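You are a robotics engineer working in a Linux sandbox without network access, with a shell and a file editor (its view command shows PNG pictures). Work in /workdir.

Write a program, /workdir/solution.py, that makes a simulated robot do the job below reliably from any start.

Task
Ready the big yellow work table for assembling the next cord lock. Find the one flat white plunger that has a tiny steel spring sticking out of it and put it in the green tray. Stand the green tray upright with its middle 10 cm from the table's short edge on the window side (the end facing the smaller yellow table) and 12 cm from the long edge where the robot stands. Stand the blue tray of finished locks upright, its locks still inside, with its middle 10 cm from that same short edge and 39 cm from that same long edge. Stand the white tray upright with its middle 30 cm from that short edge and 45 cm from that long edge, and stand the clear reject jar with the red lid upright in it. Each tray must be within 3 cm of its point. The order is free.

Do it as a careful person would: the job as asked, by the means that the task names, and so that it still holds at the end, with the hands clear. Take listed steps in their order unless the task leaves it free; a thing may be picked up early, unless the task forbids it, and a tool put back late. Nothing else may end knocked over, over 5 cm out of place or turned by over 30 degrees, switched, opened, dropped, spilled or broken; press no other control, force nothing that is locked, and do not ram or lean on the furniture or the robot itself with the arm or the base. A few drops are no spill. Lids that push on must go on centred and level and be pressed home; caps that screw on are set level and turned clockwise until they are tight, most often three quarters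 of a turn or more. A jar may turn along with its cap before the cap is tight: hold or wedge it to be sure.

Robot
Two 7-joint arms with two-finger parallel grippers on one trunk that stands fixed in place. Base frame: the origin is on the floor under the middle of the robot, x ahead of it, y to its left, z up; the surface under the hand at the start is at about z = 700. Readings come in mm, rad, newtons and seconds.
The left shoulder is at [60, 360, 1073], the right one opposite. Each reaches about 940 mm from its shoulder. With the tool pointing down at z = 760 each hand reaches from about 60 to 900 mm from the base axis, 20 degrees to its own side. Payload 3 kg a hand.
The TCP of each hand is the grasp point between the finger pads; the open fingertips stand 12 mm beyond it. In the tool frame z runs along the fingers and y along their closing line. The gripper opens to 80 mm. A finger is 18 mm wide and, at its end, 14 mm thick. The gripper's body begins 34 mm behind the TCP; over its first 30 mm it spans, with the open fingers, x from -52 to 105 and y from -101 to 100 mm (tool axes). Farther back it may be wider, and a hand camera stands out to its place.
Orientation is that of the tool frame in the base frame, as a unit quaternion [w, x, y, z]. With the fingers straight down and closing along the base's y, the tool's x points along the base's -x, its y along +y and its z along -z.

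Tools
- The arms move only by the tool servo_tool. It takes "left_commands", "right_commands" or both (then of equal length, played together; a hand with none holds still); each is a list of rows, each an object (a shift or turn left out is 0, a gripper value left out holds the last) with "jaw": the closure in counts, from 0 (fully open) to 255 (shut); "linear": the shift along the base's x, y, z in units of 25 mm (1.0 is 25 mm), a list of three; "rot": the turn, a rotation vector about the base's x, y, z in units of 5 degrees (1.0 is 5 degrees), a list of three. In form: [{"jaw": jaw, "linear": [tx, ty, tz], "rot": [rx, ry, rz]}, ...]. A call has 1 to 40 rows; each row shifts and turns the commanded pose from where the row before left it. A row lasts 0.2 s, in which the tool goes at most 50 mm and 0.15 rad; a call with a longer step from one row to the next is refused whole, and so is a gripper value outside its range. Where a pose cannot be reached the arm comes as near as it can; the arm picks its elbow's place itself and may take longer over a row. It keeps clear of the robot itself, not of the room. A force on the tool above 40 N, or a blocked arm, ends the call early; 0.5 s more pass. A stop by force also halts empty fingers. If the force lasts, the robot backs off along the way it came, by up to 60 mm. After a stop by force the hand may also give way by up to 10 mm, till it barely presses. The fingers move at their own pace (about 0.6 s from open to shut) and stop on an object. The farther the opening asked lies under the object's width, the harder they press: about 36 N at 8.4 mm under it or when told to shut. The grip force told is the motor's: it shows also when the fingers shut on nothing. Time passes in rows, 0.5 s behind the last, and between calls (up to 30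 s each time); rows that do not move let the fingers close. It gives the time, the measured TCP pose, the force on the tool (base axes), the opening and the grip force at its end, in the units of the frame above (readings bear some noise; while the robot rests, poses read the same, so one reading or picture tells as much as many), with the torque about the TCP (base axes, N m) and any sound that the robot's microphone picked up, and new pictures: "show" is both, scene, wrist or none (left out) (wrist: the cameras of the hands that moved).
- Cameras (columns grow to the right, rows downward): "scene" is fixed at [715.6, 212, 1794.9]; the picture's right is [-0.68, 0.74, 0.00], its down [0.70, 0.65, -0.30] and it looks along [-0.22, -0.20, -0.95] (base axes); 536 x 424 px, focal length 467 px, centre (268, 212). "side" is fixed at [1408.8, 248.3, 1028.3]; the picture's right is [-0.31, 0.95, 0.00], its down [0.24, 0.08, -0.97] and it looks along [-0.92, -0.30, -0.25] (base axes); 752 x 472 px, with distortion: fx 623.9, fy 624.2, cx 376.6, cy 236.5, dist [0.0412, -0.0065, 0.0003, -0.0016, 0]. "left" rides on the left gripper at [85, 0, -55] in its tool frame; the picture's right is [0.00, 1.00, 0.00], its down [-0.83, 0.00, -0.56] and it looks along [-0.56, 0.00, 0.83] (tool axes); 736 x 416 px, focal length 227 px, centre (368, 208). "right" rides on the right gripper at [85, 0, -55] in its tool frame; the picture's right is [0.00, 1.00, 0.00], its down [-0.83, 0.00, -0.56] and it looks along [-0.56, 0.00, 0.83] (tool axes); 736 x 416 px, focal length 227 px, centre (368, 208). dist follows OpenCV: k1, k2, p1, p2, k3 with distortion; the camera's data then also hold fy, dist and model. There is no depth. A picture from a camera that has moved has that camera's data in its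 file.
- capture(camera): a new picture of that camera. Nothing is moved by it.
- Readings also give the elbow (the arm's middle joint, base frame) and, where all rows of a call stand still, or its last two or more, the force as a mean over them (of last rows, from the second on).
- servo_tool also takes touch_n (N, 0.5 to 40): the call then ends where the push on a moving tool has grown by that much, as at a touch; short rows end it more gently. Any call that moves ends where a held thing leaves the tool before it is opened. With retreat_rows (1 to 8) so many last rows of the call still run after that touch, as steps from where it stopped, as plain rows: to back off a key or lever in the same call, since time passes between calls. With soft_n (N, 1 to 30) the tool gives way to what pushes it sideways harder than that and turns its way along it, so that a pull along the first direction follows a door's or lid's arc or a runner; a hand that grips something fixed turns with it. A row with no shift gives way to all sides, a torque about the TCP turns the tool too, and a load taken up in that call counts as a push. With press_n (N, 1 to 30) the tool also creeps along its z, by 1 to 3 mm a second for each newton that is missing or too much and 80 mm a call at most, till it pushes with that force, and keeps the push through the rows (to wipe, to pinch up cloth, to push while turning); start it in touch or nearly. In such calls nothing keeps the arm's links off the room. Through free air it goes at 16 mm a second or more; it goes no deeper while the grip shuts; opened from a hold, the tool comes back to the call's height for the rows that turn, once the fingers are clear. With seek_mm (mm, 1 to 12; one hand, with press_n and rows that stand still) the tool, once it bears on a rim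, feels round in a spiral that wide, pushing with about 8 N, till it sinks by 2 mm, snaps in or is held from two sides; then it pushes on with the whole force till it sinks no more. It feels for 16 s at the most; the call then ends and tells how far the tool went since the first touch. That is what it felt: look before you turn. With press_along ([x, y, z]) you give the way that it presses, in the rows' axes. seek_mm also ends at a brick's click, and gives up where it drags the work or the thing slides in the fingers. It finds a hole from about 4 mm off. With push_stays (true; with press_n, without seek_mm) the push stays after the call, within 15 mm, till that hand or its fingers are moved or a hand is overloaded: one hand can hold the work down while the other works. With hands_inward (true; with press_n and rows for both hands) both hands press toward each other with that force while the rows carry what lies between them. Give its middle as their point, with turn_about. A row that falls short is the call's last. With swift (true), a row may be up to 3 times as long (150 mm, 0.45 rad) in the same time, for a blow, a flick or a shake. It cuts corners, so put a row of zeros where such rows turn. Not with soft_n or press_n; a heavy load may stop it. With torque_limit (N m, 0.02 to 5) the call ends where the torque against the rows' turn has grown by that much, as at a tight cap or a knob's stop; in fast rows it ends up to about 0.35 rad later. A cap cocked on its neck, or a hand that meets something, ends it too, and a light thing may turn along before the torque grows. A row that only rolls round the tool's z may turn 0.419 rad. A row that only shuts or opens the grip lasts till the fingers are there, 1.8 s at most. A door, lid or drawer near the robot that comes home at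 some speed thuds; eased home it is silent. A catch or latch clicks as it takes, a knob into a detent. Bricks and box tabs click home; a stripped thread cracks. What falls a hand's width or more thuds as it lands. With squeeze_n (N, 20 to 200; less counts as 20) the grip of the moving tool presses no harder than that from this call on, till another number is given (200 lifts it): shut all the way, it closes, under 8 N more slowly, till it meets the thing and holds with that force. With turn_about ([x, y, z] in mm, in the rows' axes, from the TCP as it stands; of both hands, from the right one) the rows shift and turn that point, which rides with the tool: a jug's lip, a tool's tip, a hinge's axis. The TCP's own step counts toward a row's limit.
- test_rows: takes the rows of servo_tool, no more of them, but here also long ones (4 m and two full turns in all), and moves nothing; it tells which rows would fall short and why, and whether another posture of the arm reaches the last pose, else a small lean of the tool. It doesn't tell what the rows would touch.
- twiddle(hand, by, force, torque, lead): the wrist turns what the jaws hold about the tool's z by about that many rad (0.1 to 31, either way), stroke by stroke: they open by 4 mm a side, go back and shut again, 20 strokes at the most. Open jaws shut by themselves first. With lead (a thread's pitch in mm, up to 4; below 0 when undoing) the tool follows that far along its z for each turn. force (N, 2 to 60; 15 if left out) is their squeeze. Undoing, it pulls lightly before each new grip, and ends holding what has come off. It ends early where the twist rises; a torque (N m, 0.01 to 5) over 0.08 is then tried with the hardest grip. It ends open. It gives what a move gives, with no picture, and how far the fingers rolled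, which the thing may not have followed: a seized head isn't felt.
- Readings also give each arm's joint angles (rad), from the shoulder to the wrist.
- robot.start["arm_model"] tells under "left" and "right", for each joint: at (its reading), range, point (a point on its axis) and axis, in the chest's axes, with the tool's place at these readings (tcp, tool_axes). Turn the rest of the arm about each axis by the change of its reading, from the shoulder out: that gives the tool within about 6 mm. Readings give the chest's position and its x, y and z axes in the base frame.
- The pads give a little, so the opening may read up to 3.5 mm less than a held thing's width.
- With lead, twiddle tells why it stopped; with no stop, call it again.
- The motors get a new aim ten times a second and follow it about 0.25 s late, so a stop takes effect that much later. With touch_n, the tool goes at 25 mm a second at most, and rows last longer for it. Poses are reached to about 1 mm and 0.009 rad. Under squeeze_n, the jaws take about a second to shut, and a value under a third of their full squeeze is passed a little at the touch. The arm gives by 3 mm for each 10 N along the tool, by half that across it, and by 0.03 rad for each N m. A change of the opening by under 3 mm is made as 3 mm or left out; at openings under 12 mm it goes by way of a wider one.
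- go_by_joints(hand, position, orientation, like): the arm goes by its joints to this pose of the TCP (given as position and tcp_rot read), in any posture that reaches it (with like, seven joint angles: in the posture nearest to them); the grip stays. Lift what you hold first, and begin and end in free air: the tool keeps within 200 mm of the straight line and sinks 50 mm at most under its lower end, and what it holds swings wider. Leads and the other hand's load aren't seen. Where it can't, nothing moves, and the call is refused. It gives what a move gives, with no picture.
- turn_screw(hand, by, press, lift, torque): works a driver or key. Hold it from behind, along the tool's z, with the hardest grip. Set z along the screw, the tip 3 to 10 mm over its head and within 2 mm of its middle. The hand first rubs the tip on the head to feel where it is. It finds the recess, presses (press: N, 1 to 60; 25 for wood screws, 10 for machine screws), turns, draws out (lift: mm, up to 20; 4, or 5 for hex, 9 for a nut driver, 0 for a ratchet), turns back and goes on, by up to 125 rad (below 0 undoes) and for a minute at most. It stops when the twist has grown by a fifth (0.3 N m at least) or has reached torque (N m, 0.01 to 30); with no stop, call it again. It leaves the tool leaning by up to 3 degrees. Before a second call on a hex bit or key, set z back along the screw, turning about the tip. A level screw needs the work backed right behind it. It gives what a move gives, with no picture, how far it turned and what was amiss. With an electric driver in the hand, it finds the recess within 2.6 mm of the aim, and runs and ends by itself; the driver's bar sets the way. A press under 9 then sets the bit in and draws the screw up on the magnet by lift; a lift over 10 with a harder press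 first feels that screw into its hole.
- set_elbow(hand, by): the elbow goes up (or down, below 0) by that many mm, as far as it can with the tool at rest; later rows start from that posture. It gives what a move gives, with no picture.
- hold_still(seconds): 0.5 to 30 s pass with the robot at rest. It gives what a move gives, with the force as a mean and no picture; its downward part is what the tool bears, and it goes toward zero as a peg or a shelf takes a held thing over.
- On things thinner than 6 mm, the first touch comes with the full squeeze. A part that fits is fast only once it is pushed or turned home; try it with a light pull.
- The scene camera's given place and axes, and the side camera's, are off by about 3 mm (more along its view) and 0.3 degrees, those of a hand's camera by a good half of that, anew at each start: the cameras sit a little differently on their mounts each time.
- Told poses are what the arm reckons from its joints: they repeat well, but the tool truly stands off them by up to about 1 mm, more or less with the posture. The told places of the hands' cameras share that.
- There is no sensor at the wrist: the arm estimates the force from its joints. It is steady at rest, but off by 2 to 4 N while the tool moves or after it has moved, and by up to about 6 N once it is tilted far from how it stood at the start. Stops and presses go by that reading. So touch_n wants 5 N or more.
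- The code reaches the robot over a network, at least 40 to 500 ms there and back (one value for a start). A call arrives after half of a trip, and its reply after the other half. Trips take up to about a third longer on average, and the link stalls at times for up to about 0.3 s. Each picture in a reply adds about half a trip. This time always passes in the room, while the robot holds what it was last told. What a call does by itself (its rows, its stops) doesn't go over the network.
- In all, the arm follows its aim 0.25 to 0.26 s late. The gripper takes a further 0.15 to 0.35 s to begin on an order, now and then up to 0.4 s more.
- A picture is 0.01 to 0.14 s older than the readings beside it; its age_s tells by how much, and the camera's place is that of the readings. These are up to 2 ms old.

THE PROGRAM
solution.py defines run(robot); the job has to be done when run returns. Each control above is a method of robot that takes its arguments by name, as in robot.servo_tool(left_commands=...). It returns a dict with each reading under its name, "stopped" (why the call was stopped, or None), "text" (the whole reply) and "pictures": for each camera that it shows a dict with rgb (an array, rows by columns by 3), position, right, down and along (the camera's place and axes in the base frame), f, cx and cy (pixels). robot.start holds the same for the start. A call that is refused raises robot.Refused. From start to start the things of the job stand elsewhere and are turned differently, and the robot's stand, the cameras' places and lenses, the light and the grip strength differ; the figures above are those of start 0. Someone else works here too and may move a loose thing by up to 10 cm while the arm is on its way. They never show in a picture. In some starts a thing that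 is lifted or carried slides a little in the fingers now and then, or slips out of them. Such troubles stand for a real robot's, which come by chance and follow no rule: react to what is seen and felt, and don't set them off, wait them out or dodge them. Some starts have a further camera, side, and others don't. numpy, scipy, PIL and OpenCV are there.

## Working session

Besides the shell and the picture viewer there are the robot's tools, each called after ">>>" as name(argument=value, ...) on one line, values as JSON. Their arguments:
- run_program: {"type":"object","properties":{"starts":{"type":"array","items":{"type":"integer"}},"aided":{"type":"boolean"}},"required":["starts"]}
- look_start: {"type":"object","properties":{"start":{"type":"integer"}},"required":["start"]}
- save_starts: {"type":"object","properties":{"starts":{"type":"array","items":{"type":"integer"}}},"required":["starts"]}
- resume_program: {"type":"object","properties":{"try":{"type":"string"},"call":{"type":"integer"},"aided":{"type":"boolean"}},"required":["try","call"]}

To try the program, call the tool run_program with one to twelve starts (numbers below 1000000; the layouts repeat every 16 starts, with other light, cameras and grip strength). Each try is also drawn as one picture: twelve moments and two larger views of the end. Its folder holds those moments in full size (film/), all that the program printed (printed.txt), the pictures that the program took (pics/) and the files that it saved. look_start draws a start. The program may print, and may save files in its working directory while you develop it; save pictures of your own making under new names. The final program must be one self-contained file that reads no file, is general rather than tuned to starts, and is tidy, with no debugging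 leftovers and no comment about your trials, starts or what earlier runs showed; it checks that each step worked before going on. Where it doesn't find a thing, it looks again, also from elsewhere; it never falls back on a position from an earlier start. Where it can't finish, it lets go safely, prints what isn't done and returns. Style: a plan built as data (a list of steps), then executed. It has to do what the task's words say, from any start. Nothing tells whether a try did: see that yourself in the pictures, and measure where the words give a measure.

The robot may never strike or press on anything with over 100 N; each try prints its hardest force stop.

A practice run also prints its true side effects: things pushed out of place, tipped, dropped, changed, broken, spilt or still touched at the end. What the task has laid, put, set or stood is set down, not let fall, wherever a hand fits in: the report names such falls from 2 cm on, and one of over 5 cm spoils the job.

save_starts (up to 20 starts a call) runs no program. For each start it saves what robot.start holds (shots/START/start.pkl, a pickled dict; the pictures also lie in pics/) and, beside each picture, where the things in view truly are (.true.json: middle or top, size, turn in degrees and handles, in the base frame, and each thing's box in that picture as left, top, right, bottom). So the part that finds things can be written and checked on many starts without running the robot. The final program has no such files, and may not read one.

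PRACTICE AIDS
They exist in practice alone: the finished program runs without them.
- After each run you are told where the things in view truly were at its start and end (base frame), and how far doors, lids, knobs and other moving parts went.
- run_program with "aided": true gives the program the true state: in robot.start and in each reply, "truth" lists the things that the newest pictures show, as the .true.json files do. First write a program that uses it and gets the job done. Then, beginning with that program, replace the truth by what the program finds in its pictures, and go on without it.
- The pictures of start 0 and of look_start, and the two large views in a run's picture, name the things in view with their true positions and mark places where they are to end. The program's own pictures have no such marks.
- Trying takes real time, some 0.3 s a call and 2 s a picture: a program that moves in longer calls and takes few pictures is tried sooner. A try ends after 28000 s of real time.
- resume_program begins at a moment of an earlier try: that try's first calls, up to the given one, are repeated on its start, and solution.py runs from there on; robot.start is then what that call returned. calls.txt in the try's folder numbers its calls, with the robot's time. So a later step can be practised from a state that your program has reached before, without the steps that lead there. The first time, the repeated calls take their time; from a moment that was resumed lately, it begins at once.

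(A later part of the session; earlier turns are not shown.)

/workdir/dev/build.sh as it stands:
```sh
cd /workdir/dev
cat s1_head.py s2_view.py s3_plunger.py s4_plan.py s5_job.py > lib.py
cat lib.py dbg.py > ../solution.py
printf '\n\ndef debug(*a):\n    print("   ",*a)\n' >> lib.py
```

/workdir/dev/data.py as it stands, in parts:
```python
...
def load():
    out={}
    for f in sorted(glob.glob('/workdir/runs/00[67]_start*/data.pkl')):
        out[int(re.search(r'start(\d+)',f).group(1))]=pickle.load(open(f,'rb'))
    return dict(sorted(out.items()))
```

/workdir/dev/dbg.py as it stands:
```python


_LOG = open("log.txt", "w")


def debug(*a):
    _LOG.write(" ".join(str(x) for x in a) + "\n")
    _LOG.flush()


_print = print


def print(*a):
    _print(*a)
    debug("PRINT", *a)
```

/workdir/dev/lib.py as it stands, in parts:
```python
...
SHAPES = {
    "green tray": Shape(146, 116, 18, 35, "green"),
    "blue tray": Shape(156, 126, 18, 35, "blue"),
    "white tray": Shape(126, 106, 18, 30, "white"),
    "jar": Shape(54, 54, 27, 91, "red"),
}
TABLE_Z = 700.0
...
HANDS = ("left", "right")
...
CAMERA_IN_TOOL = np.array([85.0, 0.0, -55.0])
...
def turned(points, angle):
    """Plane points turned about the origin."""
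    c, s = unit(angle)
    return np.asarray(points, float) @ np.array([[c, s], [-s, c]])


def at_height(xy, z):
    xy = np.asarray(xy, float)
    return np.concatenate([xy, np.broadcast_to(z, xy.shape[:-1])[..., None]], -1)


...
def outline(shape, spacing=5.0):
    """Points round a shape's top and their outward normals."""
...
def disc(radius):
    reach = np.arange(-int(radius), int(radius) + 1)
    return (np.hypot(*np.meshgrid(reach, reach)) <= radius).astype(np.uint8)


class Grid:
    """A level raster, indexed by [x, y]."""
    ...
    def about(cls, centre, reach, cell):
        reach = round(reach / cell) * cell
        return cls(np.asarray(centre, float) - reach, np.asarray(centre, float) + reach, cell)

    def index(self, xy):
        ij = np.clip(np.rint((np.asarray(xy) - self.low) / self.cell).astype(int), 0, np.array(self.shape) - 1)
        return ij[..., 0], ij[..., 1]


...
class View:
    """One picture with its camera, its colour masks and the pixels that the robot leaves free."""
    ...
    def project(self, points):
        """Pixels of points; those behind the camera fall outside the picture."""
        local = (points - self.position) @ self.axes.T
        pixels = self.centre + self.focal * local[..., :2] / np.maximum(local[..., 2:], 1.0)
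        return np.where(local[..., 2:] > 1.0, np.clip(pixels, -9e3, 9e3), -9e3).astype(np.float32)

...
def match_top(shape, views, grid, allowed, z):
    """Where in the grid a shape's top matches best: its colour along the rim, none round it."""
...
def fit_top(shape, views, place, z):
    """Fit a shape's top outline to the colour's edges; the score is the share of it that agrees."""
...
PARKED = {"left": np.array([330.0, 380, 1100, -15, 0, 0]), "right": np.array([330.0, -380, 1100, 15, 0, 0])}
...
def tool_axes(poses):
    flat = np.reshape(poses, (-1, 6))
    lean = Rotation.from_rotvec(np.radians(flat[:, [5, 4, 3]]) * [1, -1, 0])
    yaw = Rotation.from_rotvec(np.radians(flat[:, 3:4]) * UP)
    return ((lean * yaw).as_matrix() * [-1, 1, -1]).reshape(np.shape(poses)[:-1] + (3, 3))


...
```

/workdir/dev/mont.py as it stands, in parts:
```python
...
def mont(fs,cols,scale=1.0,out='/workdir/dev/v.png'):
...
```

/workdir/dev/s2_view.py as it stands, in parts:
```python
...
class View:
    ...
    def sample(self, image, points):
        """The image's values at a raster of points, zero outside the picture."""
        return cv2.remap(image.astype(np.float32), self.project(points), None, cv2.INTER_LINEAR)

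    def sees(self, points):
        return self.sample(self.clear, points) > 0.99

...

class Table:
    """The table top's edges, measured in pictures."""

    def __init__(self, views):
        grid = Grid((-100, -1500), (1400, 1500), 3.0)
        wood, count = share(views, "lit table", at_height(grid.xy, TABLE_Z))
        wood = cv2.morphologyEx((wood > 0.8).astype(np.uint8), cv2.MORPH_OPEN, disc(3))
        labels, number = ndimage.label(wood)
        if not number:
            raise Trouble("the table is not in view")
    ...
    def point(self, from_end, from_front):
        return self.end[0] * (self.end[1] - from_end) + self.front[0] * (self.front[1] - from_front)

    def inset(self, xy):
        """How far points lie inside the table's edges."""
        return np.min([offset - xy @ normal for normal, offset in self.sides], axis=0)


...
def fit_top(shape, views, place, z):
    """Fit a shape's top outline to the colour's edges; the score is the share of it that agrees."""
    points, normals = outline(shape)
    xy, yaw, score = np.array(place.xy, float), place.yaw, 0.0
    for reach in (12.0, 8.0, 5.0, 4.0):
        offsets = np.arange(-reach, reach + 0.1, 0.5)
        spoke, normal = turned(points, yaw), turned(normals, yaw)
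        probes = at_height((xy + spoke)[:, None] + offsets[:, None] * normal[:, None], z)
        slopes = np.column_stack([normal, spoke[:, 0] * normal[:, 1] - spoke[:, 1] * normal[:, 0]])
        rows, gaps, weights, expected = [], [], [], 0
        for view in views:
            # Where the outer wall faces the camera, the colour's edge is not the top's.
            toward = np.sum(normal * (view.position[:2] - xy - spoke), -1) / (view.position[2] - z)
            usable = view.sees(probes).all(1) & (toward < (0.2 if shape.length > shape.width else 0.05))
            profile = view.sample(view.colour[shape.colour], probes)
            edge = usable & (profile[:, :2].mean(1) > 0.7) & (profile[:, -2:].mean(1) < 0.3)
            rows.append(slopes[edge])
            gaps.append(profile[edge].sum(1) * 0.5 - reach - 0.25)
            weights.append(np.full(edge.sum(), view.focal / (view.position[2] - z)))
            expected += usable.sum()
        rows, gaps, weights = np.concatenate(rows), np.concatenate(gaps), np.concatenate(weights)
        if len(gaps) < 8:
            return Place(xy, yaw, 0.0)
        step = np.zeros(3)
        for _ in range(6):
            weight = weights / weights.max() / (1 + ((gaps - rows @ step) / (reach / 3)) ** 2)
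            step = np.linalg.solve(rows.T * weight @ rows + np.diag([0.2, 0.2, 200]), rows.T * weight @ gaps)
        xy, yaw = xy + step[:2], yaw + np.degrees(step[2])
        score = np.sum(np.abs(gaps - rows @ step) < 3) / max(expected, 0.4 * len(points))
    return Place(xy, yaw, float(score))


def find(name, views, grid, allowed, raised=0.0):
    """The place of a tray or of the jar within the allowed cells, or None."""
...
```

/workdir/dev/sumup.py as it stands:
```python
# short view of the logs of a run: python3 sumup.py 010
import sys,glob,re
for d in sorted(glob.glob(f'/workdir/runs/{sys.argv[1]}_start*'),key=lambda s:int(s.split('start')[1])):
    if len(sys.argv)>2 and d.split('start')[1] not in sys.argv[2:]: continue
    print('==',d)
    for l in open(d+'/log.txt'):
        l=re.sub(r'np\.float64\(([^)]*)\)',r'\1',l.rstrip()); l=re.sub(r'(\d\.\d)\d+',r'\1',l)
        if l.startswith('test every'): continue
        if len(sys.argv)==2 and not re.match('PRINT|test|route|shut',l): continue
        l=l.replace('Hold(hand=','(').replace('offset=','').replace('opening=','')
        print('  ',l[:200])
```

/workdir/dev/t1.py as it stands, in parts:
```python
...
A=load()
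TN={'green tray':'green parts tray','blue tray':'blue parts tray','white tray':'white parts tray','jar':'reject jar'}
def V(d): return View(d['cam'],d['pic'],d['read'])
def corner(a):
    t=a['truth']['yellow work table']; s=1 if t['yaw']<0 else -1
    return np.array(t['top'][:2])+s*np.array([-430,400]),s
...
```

```bash
cd /workdir && python3 dev/sumup.py 010 0 | tail -15 | cut -c1-150; python3 dev/sumup.py 010 5 | grep -v "^ *[-0-9. e+]*\]$" | grep -v "plungers \[\]" | cut -c1-150 | awk 'NR<=140' | grep -v "hover\|touch\|^   plungers"
```

```text
   shut 2.8
   set down 5.8 2.8
   refind white tray [672.5  74.2] 88.9 1.0
   area white tray 8833.0
   survey {'green tray': ([342.0, 276.0], 0), 'blue tray': ([611.0, 275.0], 0), 'white tray': ([672.0, 74.0], 89), 'jar': ([743.0, -271.0], 0)}
   route jar ('right', (0, 0), z=763.0, lean=(0, 0), 80.0) 75 cost 1812 lift 40 to [672.  74. 803.  89.   0.   0.] True
   refind jar [ 744.2 -272.9] 0.0 1.0
   shut 62.9
   refind white tray [671.7  74.6] 88.7 1.0
   set down 5.6 62.9
   refind jar [671.3  76.5] 14.0 1.0
   refind white tray [672.6  74.2] 88.8 1.0
   area white tray 2364.0
   survey {'green tray': ([342.0, 276.0], 0), 'blue tray': ([611.0, 275.0], 0), 'white tray': ([673.0, 74.0], 89), 'jar': ([671.0, 76.0], 0)}
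   PRINT The table is ready.
== /workdir/runs/010_start5
   survey {'green tray': ([665.0, 86.0], 90), 'blue tray': ([529.0, -336.0], 11), 'white tray': ([723.0, -287.0], 20), 'jar': ([566.0, -132.0], 0)}
   route plunger ('left', (-1.0, 0), z=713.0, lean=(0, 0), 30) -43 cost 2167 lift 45 to [664.  86. 758.  15.   0.   0.] True
   shut 16.6
   set down 6.3 16.6
   PRINT plunger: the green tray is not where it was seen
   survey {'green tray': ([665.0, 86.0], 90), 'blue tray': ([529.0, -336.0], 11), 'white tray': ([723.0, -287.0], 21), 'jar': ([566.0, -132.0], 0)}
   route plunger ('left', (-1.0, 0), z=713.0, lean=(0, 0), 30) -44 cost 2167 lift 45 to [664.  86. 758.  15.   0.   0.] True
   shut 16.6
   PRINT plunger: the left hand was stopped in row 40 (left hand): the held thing left the tool; the commanded pose is now the measured one
   survey {'green tray': ([665.0, 86.0], 90), 'blue tray': ([529.0, -336.0], 10), 'white tray': ([723.0, -287.0], 20), 'jar': ([566.0, -132.0], 0)}
   route plunger ('right', (-1.0, 0), z=713.0, lean=(0, 0), 30) 16 cost 1574 lift 45 to [664.  86. 758.  15.   0.   0.] True
   shut 16.6
   refind green tray [684.1  80.7] 89.6 1.0
   PRINT plunger: the right hand was stopped in row 1 (right hand): the held thing left the tool; the commanded pose is now the measured one
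   survey {'green tray': ([665.0, 86.0], 90), 'blue tray': ([529.0, -336.0], 11), 'white tray': ([723.0, -287.0], 20), 'jar': ([566.0, -132.0], 0)}
   route plunger ('right', (-1.0, 0), z=713.0, lean=(0, 0), 30) 62 cost 1742 lift 45 to [664.  86. 758.  15.   0.   0.] True
   shut 16.6
   PRINT plunger: the right hand was stopped in row 10 (right hand): the held thing left the tool; the commanded pose is now the measured one
   survey {'green tray': ([665.0, 86.0], 90), 'blue tray': ([529.0, -336.0], 11), 'white tray': ([723.0, -287.0], 21), 'jar': ([566.0, -132.0], 0)}
   route plunger ('right', (-1.0, 0), z=713.0, lean=(0, 0), 30) 23 cost 1572 lift 45 to [664.  86. 758.  15.   0.   0.] True
   shut 16.6
   refind green tray [683.9  80.6] 89.6 1.0
   set down 5.3 16.6
   PRINT plunger: the green tray has been moved
   survey {'green tray': ([665.0, 86.0], 90), 'blue tray': ([529.0, -336.0], 11), 'white tray': ([723.0, -287.0], 20), 'jar': ([566.0, -132.0], 0)}
   route plunger ('right', (-1.0, 0), z=713.0, lean=(0, 0), 30) 22 cost 1573 lift 45 to [664.  86. 758.  15.   0.   0.] True
   shut 16.6
   refind green tray [684.2  80.7] 89.4 1.0
   set down 5.1 16.6
   PRINT plunger: the green tray has been moved
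   survey {'green tray': ([665.0, 86.0], 90), 'blue tray': ([529.0, -336.0], 11), 'white tray': ([723.0, -287.0], 20), 'jar': ([566.0, -132.0], 0)}
   route green tray ('right', (0, 52.4), z=729.0, lean=(0, -10.0), 28.0) 90 cost 479 lift 12 to [288. 231. 741.  90.  10.   0.] True
   refind green tray [681.1  81.8] 90.0 0.9
   shut 2.9
   set down 4.0 2.9
   test right hand would fall short: row 6, 7, 8 (row 6: the arm would meet the other arm; short by 14.0 mm and 0.0 rad; no clear posture reaches the 
   refind green tray [340.1 229. ] 89.8 1.0
   area green tray 0.0
   survey {'green tray': ([324.0, 232.0], 90), 'blue tray': ([529.0, -336.0], 11), 'white tray': ([723.0, -287.0], 20), 'jar': ([566.0, -132.0], 0)}
   route green tray ('right', (0, -52.4), z=729.0, lean=(0, 10.0), 28.0) 90 cost 32 lift 12 to [393. 231. 741.  90. -10.  -0.] True
   refind green tray [338.9 231.1] 90.0 0.9
   shut 2.9
   set down 5.2 2.9
   test right hand would fall short: row 8 (row 8: the arm would meet the other arm; short by 4.0 mm and 0.0 rad; no clear posture reaches the last po
   refind green tray [341.7 229.1] 90.1 1.0
   area green tray 0.0
   survey {'green tray': ([325.0, 233.0], 91), 'blue tray': ([529.0, -336.0], 11), 'white tray': ([723.0, -287.0], 20), 'jar': ([566.0, -132.0], 0)}
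   route green tray ('right', (0, -52.4), z=729.0, lean=(0, 10.0), 28.0) 91 cost 32 lift 12 to [393. 231. 741.  90. -10.  -0.] True
   refind green tray [340.6 230.8] 90.2 0.9
   shut 2.9
   set down 5.3 2.9
   refind green tray [341.6 231.3] 89.9 1.0
   area green tray 33.0
   survey {'green tray': ([326.0, 233.0], 91), 'blue tray': ([529.0, -336.0], 11), 'white tray': ([723.0, -287.0], 20), 'jar': ([566.0, -132.0], 0)}
   route green tray ('right', (0, -52.4), z=729.0, lean=(0, 10.0), 28.0) 91 cost 13 lift 12 to [393. 231. 741.  90. -10.  -0.] True
   refind green tray [340.8 231.5] 90.1 0.9
   shut 2.9
   set down 4.9 2.9
   refind green tray [342.5 230.4] 90.0 1.0
   area green tray 27.0
   survey {'green tray': ([326.0, 232.0], 91), 'blue tray': ([529.0, -336.0], 10), 'white tray': ([723.0, -287.0], 21), 'jar': ([566.0, -132.0], 0)}
   route green tray ('right', (0, 52.4), z=729.0, lean=(0, -10.0), 28.0) 91 cost 13 lift 12 to [288. 231. 741.  90.  10.   0.] True
   refind green tray [343.5 230.3] 90.2 0.8
   shut 2.6
   set down 6.8 2.6
   test right hand would fall short: row 5, 6, 7, 8 (row 5: the arm would meet the other arm; short by 4.0 mm and 0.0 rad; another posture of the arm 
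   refind green tray [344.4 229.8] 89.9 1.0
   area green tray 0.0
   survey {'green tray': ([328.0, 233.0], 90), 'blue tray': ([529.0, -336.0], 11), 'white tray': ([723.0, -287.0], 20), 'jar': ([566.0, -132.0], 0)}
   route green tray ('right', (0, 52.4), z=729.0, lean=(0, -10.0), 28.0) 90 cost 13 lift 12 to [288. 231. 741.  90.  10.   0.] True
   refind green tray [345.  231.4] 90.0 0.8
   shut 2.9
   set down 4.9 2.9
   test right hand would fall short: row 5, 6, 7, 8 (row 5: the arm would meet the other arm; short by 4.0 mm and 0.0 rad; no clear posture reaches th
   refind green tray [342.2 230. ] 90.1 1.0
   area green tray 0.0
   survey {'green tray': ([326.0, 234.0], 91), 'blue tray': ([529.0, -336.0], 11), 'white tray': ([723.0, -287.0], 21), 'jar': ([566.0, -132.0], 0)}
   refind blue tray [ 528.5 -333.5] 10.6 1.0
   area blue tray 2341.0
   route blue tray ('right', (0, 57.4), z=729.0, lean=(0, -10.0), 28.0) 11 cost 4086 lift 40 to [553. 231. 741.  90.  10.   0.] True
   refind blue tray [ 529.1 -334.8] 11.0 1.0
   shut 2.6
   set down 5.4 2.6
   refind blue tray [610.4 230.2] 89.7 1.0
   area blue tray 2379.0
   survey {'green tray': ([326.0, 234.0], 91), 'blue tray': ([594.0, 235.0], 91), 'white tray': ([723.0, -287.0], 21), 'jar': ([566.0, -132.0], 0)}
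   route blue tray ('right', (0, 57.4), z=729.0, lean=(0, -10.0), 28.0) 91 cost 41 lift 12 to [553. 231. 741.  90.  10.   0.] True
   refind blue tray [610.7 231.3] 89.9 0.8
   shut 2.6
   set down 4.8 2.6
   refind blue tray [611.7 229.3] 89.7 1.0
   area blue tray 2353.0
   survey {'green tray': ([326.0, 234.0], 91), 'blue tray': ([595.0, 234.0], 91), 'white tray': ([723.0, -287.0], 20), 'jar': ([566.0, -132.0], 0)}
   route blue tray ('right', (0, 57.4), z=729.0, lean=(0, -10.0), 28.0) 91 cost 41 lift 12 to [553. 231. 741.  90.  10.   0.] True
   refind blue tray [612.4 230.5] 89.9 0.8
   shut 2.6
   set down 5.7 2.6
   refind blue tray [612.8 229.9] 89.8 1.0
   area blue tray 2350.0
   survey {'green tray': ([326.0, 234.0], 91), 'blue tray': ([596.0, 235.0], 91), 'white tray': ([723.0, -287.0], 20), 'jar': ([566.0, -132.0], 0)}
   route blue tray ('right', (0, 57.4), z=729.0, lean=(0, -10.0), 28.0) 91 cost 22 lift 12 to [553. 231. 741.  90.  10.   0.] True
   refind blue tray [613.3 231.1] 90.0 0.8
   shut 2.6
   set down 6.1 2.6
   refind blue tray [614.3 229.3] 90.1 1.0
   area blue tray 2372.0
   survey {'green tray': ([326.0, 234.0], 91), 'blue tray': ([598.0, 234.0], 91), 'white tray': ([723.0, -287.0], 20), 'jar': ([566.0, -132.0], 0)}
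   route blue tray ('right', (0, 57.4), z=729.0, lean=(0, -10.0), 28.0) 91 cost 22 lift 12 to [553. 231. 741.  90.  10.   0.] True
   refind blue tray [614.9 230.7] 90.3 0.8
   shut 2.6
   set down 5.7 2.6
   refind blue tray [613.2 229.5] 90.0 1.0
   area blue tray 2371.0
   survey {'green tray': ([326.0, 234.0], 91), 'blue tray': ([596.0, 235.0], 91), 'white tray': ([723.0, -287.0], 20), 'jar': ([566.0, -132.0], 0)}
   route blue tray ('right', (0, 57.4), z=729.0, lean=(0, -10.0), 28.0) 91 cost 22 lift 12 to [553. 231. 741.  90.  10.   0.] True
   PRINT blue tray: the blue tray is not where it was seen
   survey {'green tray': ([326.0, 234.0], 91), 'blue tray': ([596.0, 235.0], 91), 'white tray': ([723.0, -287.0], 20), 'jar': ([566.0, -132.0], 0)}
   route white tray ('right', (0, -47.4), z=724.0, lean=(0, 10.0), 28.0) 20 cost 402 lift 12 to [670. -17. 736.   0.  -0.  10.] True
   refind white tray [ 738.9 -291.5] 19.6 1.0
   shut 2.9
   set down 5.0 2.9
```

```bash
cd /workdir && ls runs/010_start7/pics/*.png | xargs -n1 basename | head -30 | tr '\n' ' '; cat dev/mont.py; cat runs/010_start7/pics/014_left.json | head -30 | tr -d '\n ' | cut -c1-600
```

```text
000_left.png 000_right.png 000_scene.png 000_side.png 004_scene.png 005_left.png 006_right.png 010_left.png 014_left.png 029_scene.png 030_left.png 031_right.png 035_left.png 039_left.png 049_left.png 059_scene.png 060_left.png 061_right.png 065_left.png 069_left.png 079_left.png 088_scene.png 089_left.png 090_right.png 093_left.png 097_left.png 107_left.png 116_scene.png 117_left.png 118_right.png import cv2,numpy as np,sys
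def mont(fs,cols,scale=1.0,out='/workdir/dev/v.png'):
    a=[]
    for f in fs:
        im=cv2.imread(f) if isinstance(f,str) else f
        c=np.zeros((416,736,3),np.uint8); s=min(416/im.shape[0],736/im.shape[1]); im=cv2.resize(im,None,fx=s,fy=s,interpolation=cv2.INTER_AREA if s<1 else cv2.INTER_CUBIC)
        c[:im.shape[0],:im.shape[1]]=im[:416,:736]
        if isinstance(f,str): cv2.putText(c,f.split('/')[-1],(5,20),0,0.7,(255,255,255),2)
        a.append(cv2.resize(c,None,fx=scale,fy=scale,interpolation=cv2.INTER_AREA))
    while len(a)%cols:a.append(a[0]*0)
    cv2.imwrite(out,np.vstack([np.hstack(a[i:i+cols]) for i in range(0,len(a),cols)]))
if __name__=='__main__': mont(sys.argv[3:],int(sys.argv[1]),float(sys.argv[2]))
{"position":[311.0,71.7,822.2],"right":[0.6351,-0.7723,-0.0074],"down":[-0.6367,-0.5289,0.5611],"along":[-0.4373,-0.3518,-0.8277],"f":226.8,"cx":368.0,"cy":208.0,"age_s":0.019}xargs: basename: terminated by signal 13
```

```bash
cd /workdir && for n in 0 3 4 5 6 7 9; do for c in 004_scene 005_left; do cat runs/010_start$n/pics/$c.json | tr -d '\n ' | cut -c1-330; echo; done; done; cat shots/5/pics/*scene.json | tr -d '\n ' | cut -c1-300;  python3 dev/mont.py 2 0.9 runs/010_start5/pics/004_scene.png runs/010_start5/pics/005_left.png runs/010_start5/pics/006_right.png runs/010_start7/pics/049_left.png
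```

```text
{"position":[715.6,212.0,1794.9],"right":[-0.6765,0.7365,0.0],"down":[0.7031,0.6458,-0.2977],"along":[-0.2192,-0.2014,-0.9547],"f":467.0,"cx":268.0,"cy":212.0,"age_s":0.025}

{"position":[247.7,402.0,1153.8],"right":[0.2583,0.9661,-0.0021],"down":[0.7989,-0.2124,0.5627],"along":[0.5432,-0.147,-0.8267],"f":226.8,"cx":368.0,"cy":208.0,"age_s":0.033}

{"position":[510.8,-262.6,1827.1],"right":[0.994,-0.109,0.0],"down":[-0.1057,-0.9636,-0.2455],"along":[0.0268,0.244,-0.9694],"f":433.5,"cx":268.0,"cy":212.0,"age_s":0.087}

{"position":[247.9,402.0,1154.4],"right":[0.2578,0.9662,-0.0011],"down":[0.8,-0.2129,0.5609],"along":[0.5417,-0.1455,-0.8279],"f":226.8,"cx":368.0,"cy":208.0,"age_s":0.029}

{"position":[509.9,-257.4,1867.1],"right":[0.9961,0.0886,0.0],"down":[0.0865,-0.9728,-0.2148],"along":[-0.019,0.2139,-0.9767],"f":446.7,"cx":268.0,"cy":212.0,"age_s":0.111}

{"position":[248.3,402.5,1154.8],"right":[0.2578,0.9662,-0.0032],"down":[0.8006,-0.2117,0.5606],"along":[0.5409,-0.147,-0.8281],"f":226.8,"cx":368.0,"cy":208.0,"age_s":0.126}

{"position":[399.8,156.7,1821.5],"right":[-0.986,0.1669,0.0],"down":[0.1627,0.9612,-0.2226],"along":[-0.0371,-0.2195,-0.9749],"f":453.5,"cx":268.0,"cy":212.0,"age_s":0.041}

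{"position":[248.1,401.6,1153.6],"right":[0.2572,0.9663,-0.0042],"down":[0.7998,-0.2103,0.5623],"along":[0.5425,-0.1479,-0.8269],"f":226.8,"cx":368.0,"cy":208.0,"age_s":0.021}

{"position":[910.0,-17.7,1798.4],"right":[-0.235,0.972,0.0],"down":[0.9074,0.2194,-0.3585],"along":[-0.3484,-0.0843,-0.9335],"f":478.9,"cx":268.0,"cy":212.0,"age_s":0.052}

{"position":[248.2,402.1,1153.2],"right":[0.2598,0.9656,-0.002],"down":[0.7981,-0.2136,0.5635],"along":[0.5437,-0.148,-0.8261],"f":226.8,"cx":368.0,"cy":208.0,"age_s":0.049}

{"position":[700.8,-271.2,1766.8],"right":[0.9234,0.3837,0.0],"down":[0.3515,-0.8458,-0.4013],"along":[-0.154,0.3705,-0.916],"f":280.0,"cx":268.0,"cy":212.0,"age_s":0.11}

{"position":[247.3,402.3,1153.6],"right":[0.2551,0.9669,0.0049],"down":[0.798,-0.2134,0.5635],"along":[0.5459,-0.1398,-0.8261],"f":226.8,"cx":368.0,"cy":208.0,"age_s":0.028}

{"position":[545.0,-160.5,2142.2],"right":[0.9877,0.1566,0.0],"down":[0.1557,-0.9823,-0.1044],"along":[-0.0164,0.1031,-0.9945],"f":560.2,"cx":268.0,"cy":212.0,"age_s":0.032}

{"position":[247.9,402.1,1154.1],"right":[0.2553,0.9669,-0.0024],"down":[0.8005,-0.2099,0.5614],"along":[0.5424,-0.1452,-0.8275],"f":226.8,"cx":368.0,"cy":208.0,"age_s":0.046}

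{"position":[399.8,156.7,1821.5],"right":[-0.986,0.1669,0.0],"down":[0.1627,0.9612,-0.2226],"along":[-0.0371,-0.2195,-0.9749],"f":453.5,"cx":268.0,"cy":212.0,"age_s":0.034}
```

View /workdir/dev/v.png

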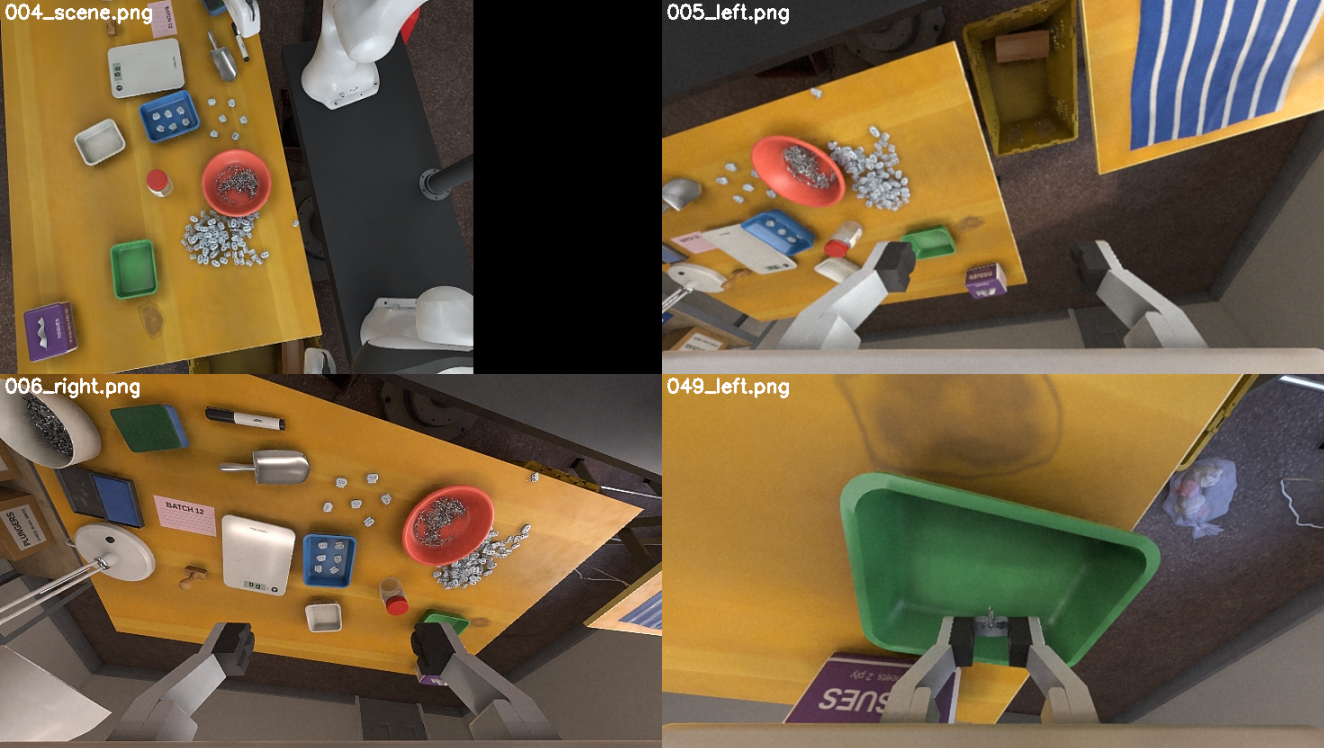

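```bash
cd /workdir/dev
cat > rv.py <<'EOF'
# rebuild views from a try's pictures
from lib import *
import json,glob,os
def load_view(f,width=80.0):
    d=json.load(open(f[:-4]+'.json')); d['rgb']=cv2.imread(f)[...,::-1].copy(); cam=f[:-4].split('_')[-1]
    r={}
    for h,s in (('left',1),('right',-1)):
        R=tool_axes(PARKED[h]); q=Rotation.from_matrix(R).as_quat(); r[h+'_position']=PARKED[h][:3]; r[h+'_tcp_rot']=[q[3],*q[:3]]; r[h+'_elbow']=[-50,s*380,1380]; r[h+'_width']=80.
    if cam in HANDS:
        C=np.array([d['right'],d['down'],d['along']]).T; c,s=np.cos(np.radians(34.2)),np.sin(np.radians(34.2))
        Ct=np.array([[0,1,0],[-c,0,-s],[-s,0,c]]).T; R=C@Ct.T; q=Rotation.from_matrix(R).as_quat()
        r[cam+'_position']=np.array(d['position'])-R@CAMERA_IN_TOOL; r[cam+'_tcp_rot']=[q[3],*q[:3]]; r[cam+'_width']=width
    return View(cam,d,r)
def draw(v,name,place,z=None,col=(255,0,0)):
    im=np.ascontiguousarray(v.rgb.astype(np.uint8)[...,::-1]); im[~v.clear]//=3
    sh=SHAPES[name]; p=v.project(at_height(place.xy+turned(outline(sh)[0],place.yaw),z or TABLE_Z+sh.height))
    for q in p: cv2.circle(im,tuple(int(a) for a in np.rint(q)),1,col,-1)
    return im
EOF
cat > t8.py <<'EOF'
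from rv import *; from mont import mont
ims=[]
for f,name,xy,w in [('010_start7/pics/049_left','green tray',(738,258),16.8),('010_start7/pics/079_left','green tray',(738,258),16.8)]:
    v=load_view('/workdir/runs/'+f+'.png',w); g=Grid.about(xy,230,2.); sh=SHAPES[name]; z=TABLE_Z+sh.height
    r=match_top(sh,[v],g,np.linalg.norm(g.xy-xy,axis=-1)<130,z); p=fit_top(sh,[v],r,z); print(r,p)
    ims+=[draw(v,name,p),cv2.cvtColor(v.colour[sh.colour].astype(np.uint8)*255,cv2.COLOR_GRAY2BGR)]
mont(ims[:2],2,0.9)
EOF
python3 t8.py; python3 sumup.py 010 6 | grep -v "^ *[-0-9. e+]*\]$" | grep -v "plungers \[\]" | cut -c1-150 | grep -v "hover\|touch\|^   plungers" | grep -A9 -m2 "route white"; python3 sumup.py 010 3 | grep -B7 -m1 "shut to 0"; python3 sumup.py 010 3 | grep -A3 -m1 "route jar"
```

```text
Place(xy=array([736., 258.]), yaw=np.int64(90), score=0.7503808736801147) Place(xy=array([733.85971633, 259.32863752]), yaw=np.float64(91.5604963675545), score=0.49056603773584906)
Place(xy=array([736., 258.]), yaw=np.int64(90), score=0.7393966317176819) Place(xy=array([734.74671884, 259.32424818]), yaw=np.float64(92.72483998840222), score=0.5)
   route white tray ('right', (0, 47.4), z=724.0, lean=(0, -10.0), 28.0) 126 cost 724 lift 12 to [625.  35. 736.  90.  10.  -0.] True
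   refind white tray [ 891.5 -310. ] 125.6 1.0
   shut 2.9
   set down 5.4 2.9
   PRINT white tray: the right hand fell short of its aim
   survey {'green tray': ([347.0, 237.0], -1), 'blue tray': ([613.0, 237.0], 0), 'white tray': ([893.0, -311.0], 126), 'jar': ([629.0, -134.0], 0)}
   route white tray ('right', (0, 47.4), z=724.0, lean=(0, -10.0), 28.0) 126 cost 757 lift 12 to [625.  35. 736.  90.  10.  -0.] True
   refind white tray [ 889.8 -312.8] 125.3 1.0
   shut 2.9
   set down 5.9 2.9
   PRINT white tray: the right hand fell short of its aim
   survey {'green tray': ([347.0, 237.0], -1), 'blue tray': ([613.0, 237.0], 0), 'white tray': ([891.0, -313.0], 125), 'jar': ([629.0, -134.0], 0)}
   route white tray ('right', (0, 47.4), z=724.0, lean=(0, -10.0), 28.0) 125 cost 730 lift 12 to [625.  35. 736.  90.  10.  -0.] True
   refind white tray [ 887.4 -314.5] 124.8 1.0
   shut 2.9
   set down 4.1 2.9
   refind jar [775.4 -82.5] -0.0 1.0
   shut 63.0
   set down 4.1 63.0
   survey {'green tray': ([445.0, 242.0], 89), 'blue tray': ([721.0, 241.0], 92), 'white tray': ([921.0, -206.0], 83), 'jar': ([785.0, -165.0], 0)}
   route white tray ('right', (20, 57.4), z=724.0, lean=(-22, -10.0), 28.0) 173 cost 2145 lift 15 to [738. -13. 736. 165.  24.   4.] True
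   refind white tray [ 912.2 -214.7] 82.0 1.0
   shut 0.0
   PRINT white tray: the fingers shut to 0.0 mm, so they do not hold the white tray
   route jar ('right', (0, 0), z=763.0, lean=(0, 0), 80.0) 0 cost 3063 lift 12 to [ 785. -165.  775.   -0.    0.    0.] False
   refind jar [775.4 -82.5] -0.0 1.0
   shut 63.0
   set down 4.1 63.0
```

View /workdir/dev/v.png

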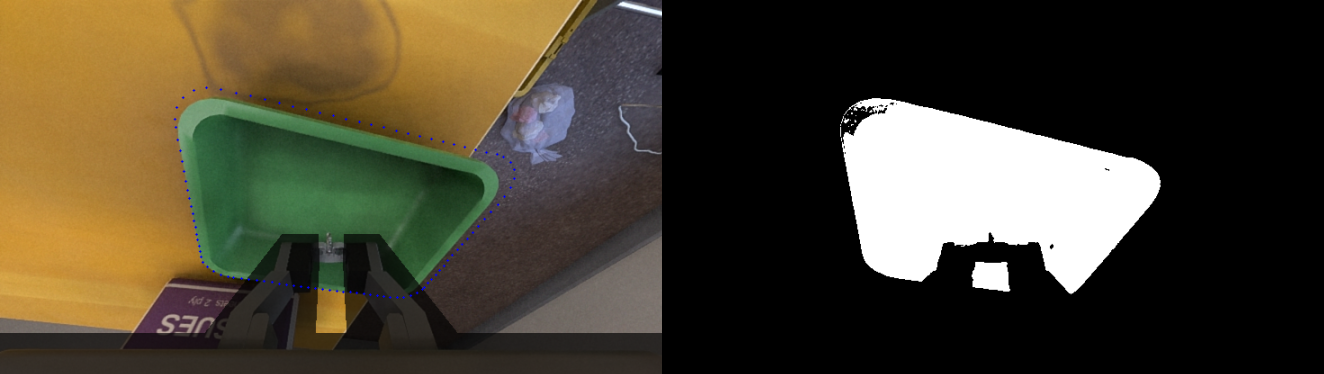

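```bash
cd /workdir/dev && cat > ed.py <<'EOF'
def sub(f,a,b):
    s=open(f).read(); assert s.count(a)==1,(f,a,s.count(a)); open(f,'w').write(s.replace(a,b))
def between(f,a,b,new):
    s=open(f).read(); assert s.count(a)==1,(f,a,s.count(a)); i=s.index(a); j=s.index(b,i+1) if b else len(s); open(f,'w').write(s[:i]+new+s[j:])
EOF
python3 - <<'EOF'
from ed import *
sub('s2_view.py','''    """Fit a shape's top outline to the colour's edges; the score is the share of it that agrees."""''','''    """Fit a shape's top outline to the colour's edges; the score is the share of it that agrees.

    The top's height is fitted too, as a camera's small error in height tells at close range.
    """''')
sub('s2_view.py','rows.append(slopes[edge])','rows.append(np.column_stack([slopes, -toward])[edge])')
sub('s2_view.py','step = np.zeros(3)','step = np.zeros(4)')
sub('s2_view.py','np.diag([0.2, 0.2, 200])','np.diag([0.2, 0.2, 200, 12])')
sub('s2_view.py','xy, yaw = xy + step[:2], yaw + np.degrees(step[2])','xy, yaw, z = xy + step[:2], yaw + np.degrees(step[2]), z + step[3]')
sub('s2_view.py','''class Table:
''','''def scene_error(scene, hand_views):
    """By how much the far scene camera misplaces things on the table, judged by the hands' cameras."""
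    grid, reach = Grid((150, -600), (1000, 450), 2.0), 20
    points = at_height(grid.xy, TABLE_Z + 3)

    def detail(view):
        wood = view.sample(view.colour["table"], points)
        sight = view.position - points
        steepness = sight[..., 2] / np.linalg.norm(sight, axis=-1)
        seen = cv2.erode(view.sees(points).astype(np.uint8), disc(8))
        return (seen * steepness ** 4 * (wood - cv2.GaussianBlur(wood, (0, 0), 4))).astype(np.float32)

    near = sum(map(detail, hand_views))[reach:-reach, reach:-reach]
    match = cv2.GaussianBlur(cv2.matchTemplate(detail(scene), near, cv2.TM_CCORR), (0, 0), 1.5)
    return (np.array(np.unravel_index(np.argmax(match), match.shape)) - reach) * grid.cell


class Table:
''')
EOF
sh build.sh; python3 t8.py; cat t2.py | head -24; cat > t9.py <<'EOF'
from rv import *; from t1 import A,V,TN,corner
import time
def test(tag,vs,truth,cor):
    g=Grid((150,-800),(1150,800),3.); out=tag
    e=scene_error(vs[0],vs[1:])
    for fix in (0,1):
        if fix: vs[0].position[:2]-=e
        T=Table(vs); E=[]
        for name,xy in truth.items():
            p=find(name,vs,g,T.inset(g.xy)>0); E.append(p.xy-xy if p else [99,99])
        E=np.array(E); out+=f' | mean {E.mean(0).round()} max {np.linalg.norm(E,axis=1).max():.0f} goals {(T.point(100,120)-cor[0]-cor[1]*np.array([120,-100])).round()} {(T.point(300,450)-cor[0]-cor[1]*np.array([450,-300])).round()}'
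    print(out,e,flush=True)
for n,a in A.items():
    test(str(n),[V(d) for d in sorted([d for d in a['D'] if d['tag']=='park'],key=lambda d:d['cam']!='scene')],{k:np.array(a['truth'][t]['centre'][:2]) for k,t in TN.items()},corner(a))
for n in (0,3,4,5,6,7,9):
    a=A[96+n]
    test(str(n),[load_view(f'/workdir/runs/010_start{n}/pics/{f}.png') for f in ('004_scene','005_left','006_right')],{k:np.array(a['truth'][t]['centre'][:2]) for k,t in TN.items()},corner(a))
EOF
python3 t9.py
```

```text
Place(xy=array([736., 258.]), yaw=np.int64(90), score=0.7503808736801147) Place(xy=array([738.77116619, 258.04530946]), yaw=np.float64(91.17528599500159), score=0.9230769230769231)
Place(xy=array([736., 258.]), yaw=np.int64(90), score=0.7393966317176819) Place(xy=array([740.10066799, 258.29744077]), yaw=np.float64(91.80294513206844), score=0.9056603773584906)
from t1 import *
def paint(v):
    im=v.rgb.copy()*0.5
    for k,c in dict(table=(120,100,0),white=(255,255,255),green=(0,255,0),blue=(0,80,255),purple=(200,0,255),red=(255,0,0)).items():
        im[v.colour[k]]+=0.5*np.array(c)
    im[~v.clear]*=0.4
    return im.astype(np.uint8)[...,::-1].copy()
if __name__=='__main__':
  ims=[]
  for n,a in A.items():
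    out=f'{n}'
    for k,sh in SHAPES.items():
        tr=a['truth'][TN[k]]; z=700+sh.height
        d=[d for d in a['D'] if d['tag']==TN[k].split()[0]][0]; vs=[V(d)]
        g=Grid.about(tr['centre'][:2],220,2.0); al=np.linalg.norm(g.xy-tr['centre'][:2],axis=-1)<130
        m=match_top(sh,vs,g,al,z); f=fit_top(sh,vs,m,z)
        e=f.xy-tr["centre"][:2]
        out+=f' | {k[0]} {m.score:.2f} {f.score:.2f} e{e[0]:5.1f},{e[1]:5.1f} a{wrap(f.yaw-tr["yaw"],180) if k!="jar" else 0:5.1f}'
        if (n,k[0]) in ((107,'w'),(111,'w'),(109,'w'),(104,'j'),(100,'g'),(102,'b')):
            im=paint(vs[0]); p,_=outline(sh)
            for u in vs[0].project(at_height(turned(p,tr['yaw'])+tr['centre'][:2],z)): cv2.circle(im,tuple(np.rint(u).astype(int)),1,(255,255,0),-1)
            ims.append(im)
    print(out)
  mont(ims,2,1.0)
96 | mean [-1. -0.] max 2 goals [-2.  2.] [-2.  3.] | mean [-1.  0.] max 3 goals [-2.  3.] [-2.  4.] [ 0. -2.]
97 | mean [-2.  2.] max 5 goals [-1.  5.] [-1.  5.] | mean [-2.  2.] max 5 goals [-1.  4.] [-1.  4.] [0. 2.]
98 | mean [ 2. -0.] max 3 goals [0. 4.] [0. 4.] | mean [2. 0.] max 3 goals [0. 5.] [0. 5.] [ 0. -2.]
99 | mean [ 2. -2.] max 4 goals [ 2. -1.] [ 2. -1.] | mean [-1. -0.] max 2 goals [0. 2.] [0. 2.] [ 4. -4.]
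100 | mean [-2.  2.] max 4 goals [-1.  6.] [-1.  6.] | mean [ 3. -1.] max 6 goals [0. 4.] [0. 4.] [-6.  4.]
101 | mean [ 1. -3.] max 7 goals [4. 1.] [ 3. -0.] | mean [-0. -3.] max 4 goals [1. 0.] [1. 0.] [4. 0.]
102 | mean [ 2. -1.] max 4 goals [1. 2.] [1. 3.] | mean [ 1. -0.] max 2 goals [-1.  4.] [-0.  4.] [ 2. -2.]
103 | mean [-1. -1.] max 3 goals [0. 4.] [-1.  3.] | mean [-0. -1.] max 2 goals [1. 4.] [-0.  3.] [-2.  0.]
104 | mean [-2.  0.] max 4 goals [-1. -3.] [-2. -5.] | mean [ 9. 12.] max 21 goals [14. 11.] [14. 11.] [-16. -16.]
105 | mean [-2.  1.] max 9 goals [-2.  4.] [-2.  4.] | mean [-2.  2.] max 8 goals [-2.  6.] [-2.  6.] [ 0. -2.]
106 | mean [ 1. -2.] max 5 goals [-1. -0.] [-1.  1.] | mean [2. 0.] max 3 goals [-1.  3.] [-1.  3.] [ 0. -6.]
107 | mean [-0.  1.] max 2 goals [-1.  5.] [-1.  5.] | mean [2. 1.] max 3 goals [-0.  5.] [-0.  5.] [-2.  0.]
108 | mean [-1. -0.] max 4 goals [-0.  3.] [-0.  3.] | mean [0. 1.] max 3 goals [-1.  6.] [-1.  6.] [ 2. -4.]
109 | mean [-4.  0.] max 7 goals [-1.  5.] [-1.  5.] | mean [ 1. -2.] max 4 goals [1. 3.] [1. 3.] [-8.  6.]
110 | mean [-5.  3.] max 9 goals [-0.  7.] [-0.  7.] | mean [0. 1.] max 2 goals [1. 5.] [1. 5.] [-6.  4.]
111 | mean [-1.  3.] max 5 goals [0. 4.] [0. 4.] | mean [4. 1.] max 5 goals [2. 4.] [2. 4.] [-8.  4.]
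0 | mean [-1. -3.] max 8 goals [ 1. -5.] [ 1. -5.] | mean [ 5. -1.] max 7 goals [1. 4.] [1. 4.] [ -6. -10.]
3 | mean [8. 5.] max 12 goals [3. 9.] [2. 7.] | mean [2. 2.] max 4 goals [-2.  8.] [-2.  8.] [6. 4.]
4 | mean [2. 2.] max 5 goals [0. 3.] [0. 3.] | mean [0. 1.] max 2 goals [-1.  3.] [-1.  3.] [2. 0.]
5 | mean [-11.   2.] max 16 goals [0. 1.] [0. 1.] | mean [ 1. -1.] max 4 goals [-1. -1.] [0. 1.] [-16.   2.]
6 | mean [-1.  5.] max 8 goals [3. 5.] [2. 5.] | mean [2. 2.] max 3 goals [4. 4.] [4. 4.] [-4.  4.]
7 | mean [ 2. -0.] max 3 goals [-0.  2.] [-0.  2.] | mean [2. 0.] max 3 goals [-0.  3.] [-0.  3.] [ 0. -2.]
9 | mean [5. 0.] max 6 goals [5. 6.] [3. 3.] | mean [-3.  1.] max 5 goals [-4.  5.] [-4.  5.] [ 8. -2.]
```

```bash
cd /workdir/dev && python3 - <<'EOF'
from ed import *
sub('s2_view.py','''        seen = cv2.erode(view.sees(points).astype(np.uint8), disc(8))
        return (seen * steepness ** 4 * (wood - cv2.GaussianBlur(wood, (0, 0), 4))).astype(np.float32)
''','''        tall = view.sample(sum(view.colour[colour] for colour in ("green", "blue", "purple", "red")), points) > 0.5
        tall = cv2.morphologyEx(tall.astype(np.uint8), cv2.MORPH_OPEN, disc(4)) > 0
        flat = cv2.erode((view.sees(points) & ~tall).astype(np.uint8), disc(10))
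        return (flat * steepness ** 4 * (wood - cv2.GaussianBlur(wood, (0, 0), 4))).astype(np.float32)
''')
EOF
sh build.sh; python3 t9.py | cut -d'|' -f1,3
```

```text
96 | mean [-1.  0.] max 3 goals [-2.  3.] [-2.  4.] [ 0. -2.]
97 | mean [-2.  2.] max 5 goals [-1.  4.] [-1.  4.] [0. 2.]
98 | mean [2. 0.] max 3 goals [0. 5.] [0. 5.] [ 0. -2.]
99 | mean [-1. -0.] max 2 goals [0. 2.] [0. 2.] [ 4. -4.]
100 | mean [ 3. -3.] max 5 goals [0. 3.] [0. 3.] [-6.  6.]
101 | mean [-0. -3.] max 4 goals [1. 0.] [1. 0.] [4. 0.]
102 | mean [ 1. -0.] max 2 goals [-1.  4.] [-0.  4.] [ 2. -2.]
103 | mean [-0. -1.] max 2 goals [1. 4.] [-0.  3.] [-2.  0.]
104 | mean [ 8. 14.] max 21 goals [12. 12.] [12. 12.] [-14. -18.]
105 | mean [-3.  1.] max 8 goals [-4.  5.] [-4.  6.] [ 2. -2.]
106 | mean [2. 0.] max 3 goals [-1.  3.] [-1.  3.] [ 0. -6.]
107 | mean [2. 1.] max 3 goals [-0.  5.] [-0.  5.] [-2.  0.]
108 | mean [0. 1.] max 3 goals [-1.  6.] [-1.  6.] [ 2. -4.]
109 | mean [ 1. -2.] max 4 goals [1. 3.] [1. 3.] [-8.  6.]
110 | mean [0. 1.] max 2 goals [1. 5.] [1. 5.] [-6.  4.]
111 | mean [4. 1.] max 5 goals [2. 4.] [2. 4.] [-8.  4.]
0 | mean [5. 1.] max 7 goals [1. 5.] [1. 5.] [ -6. -12.]
3 | mean [2. 2.] max 4 goals [-2.  8.] [-2.  8.] [6. 4.]
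4 | mean [0. 1.] max 2 goals [-1.  3.] [-1.  3.] [2. 0.]
5 | mean [ 1. -1.] max 4 goals [-1. -1.] [0. 1.] [-16.   2.]
6 | mean [2. 2.] max 3 goals [4. 4.] [4. 4.] [-4.  4.]
7 | mean [2. 0.] max 3 goals [-0.  3.] [-0.  3.] [ 0. -2.]
9 | mean [-3.  1.] max 5 goals [-4.  5.] [-4.  5.] [ 8. -2.]
```

```bash
cd /workdir/dev && cat > t10.py <<'EOF'
from rv import *; from t1 import A,V
a=A[104]; vs=[V(d) for d in sorted([d for d in a['D'] if d['tag']=='park'],key=lambda d:d['cam']!='scene')]
grid=Grid((100,-600),(1050,600),2.); P=at_height(grid.xy,703.)
ims=[np.dstack([v.sample(v.rgb[...,k],P)*(.4+.6*v.sees(P)) for k in (2,1,0)]).astype(np.uint8) for v in vs]
m=np.dstack([v.sample(v.colour['table'],P)*255 for v in vs]).astype(np.uint8)
cv2.imwrite('v.png',np.vstack([np.hstack(ims[:2]),np.hstack([ims[2],m])]))
EOF
python3 t10.py
```

```text
(no output)
```

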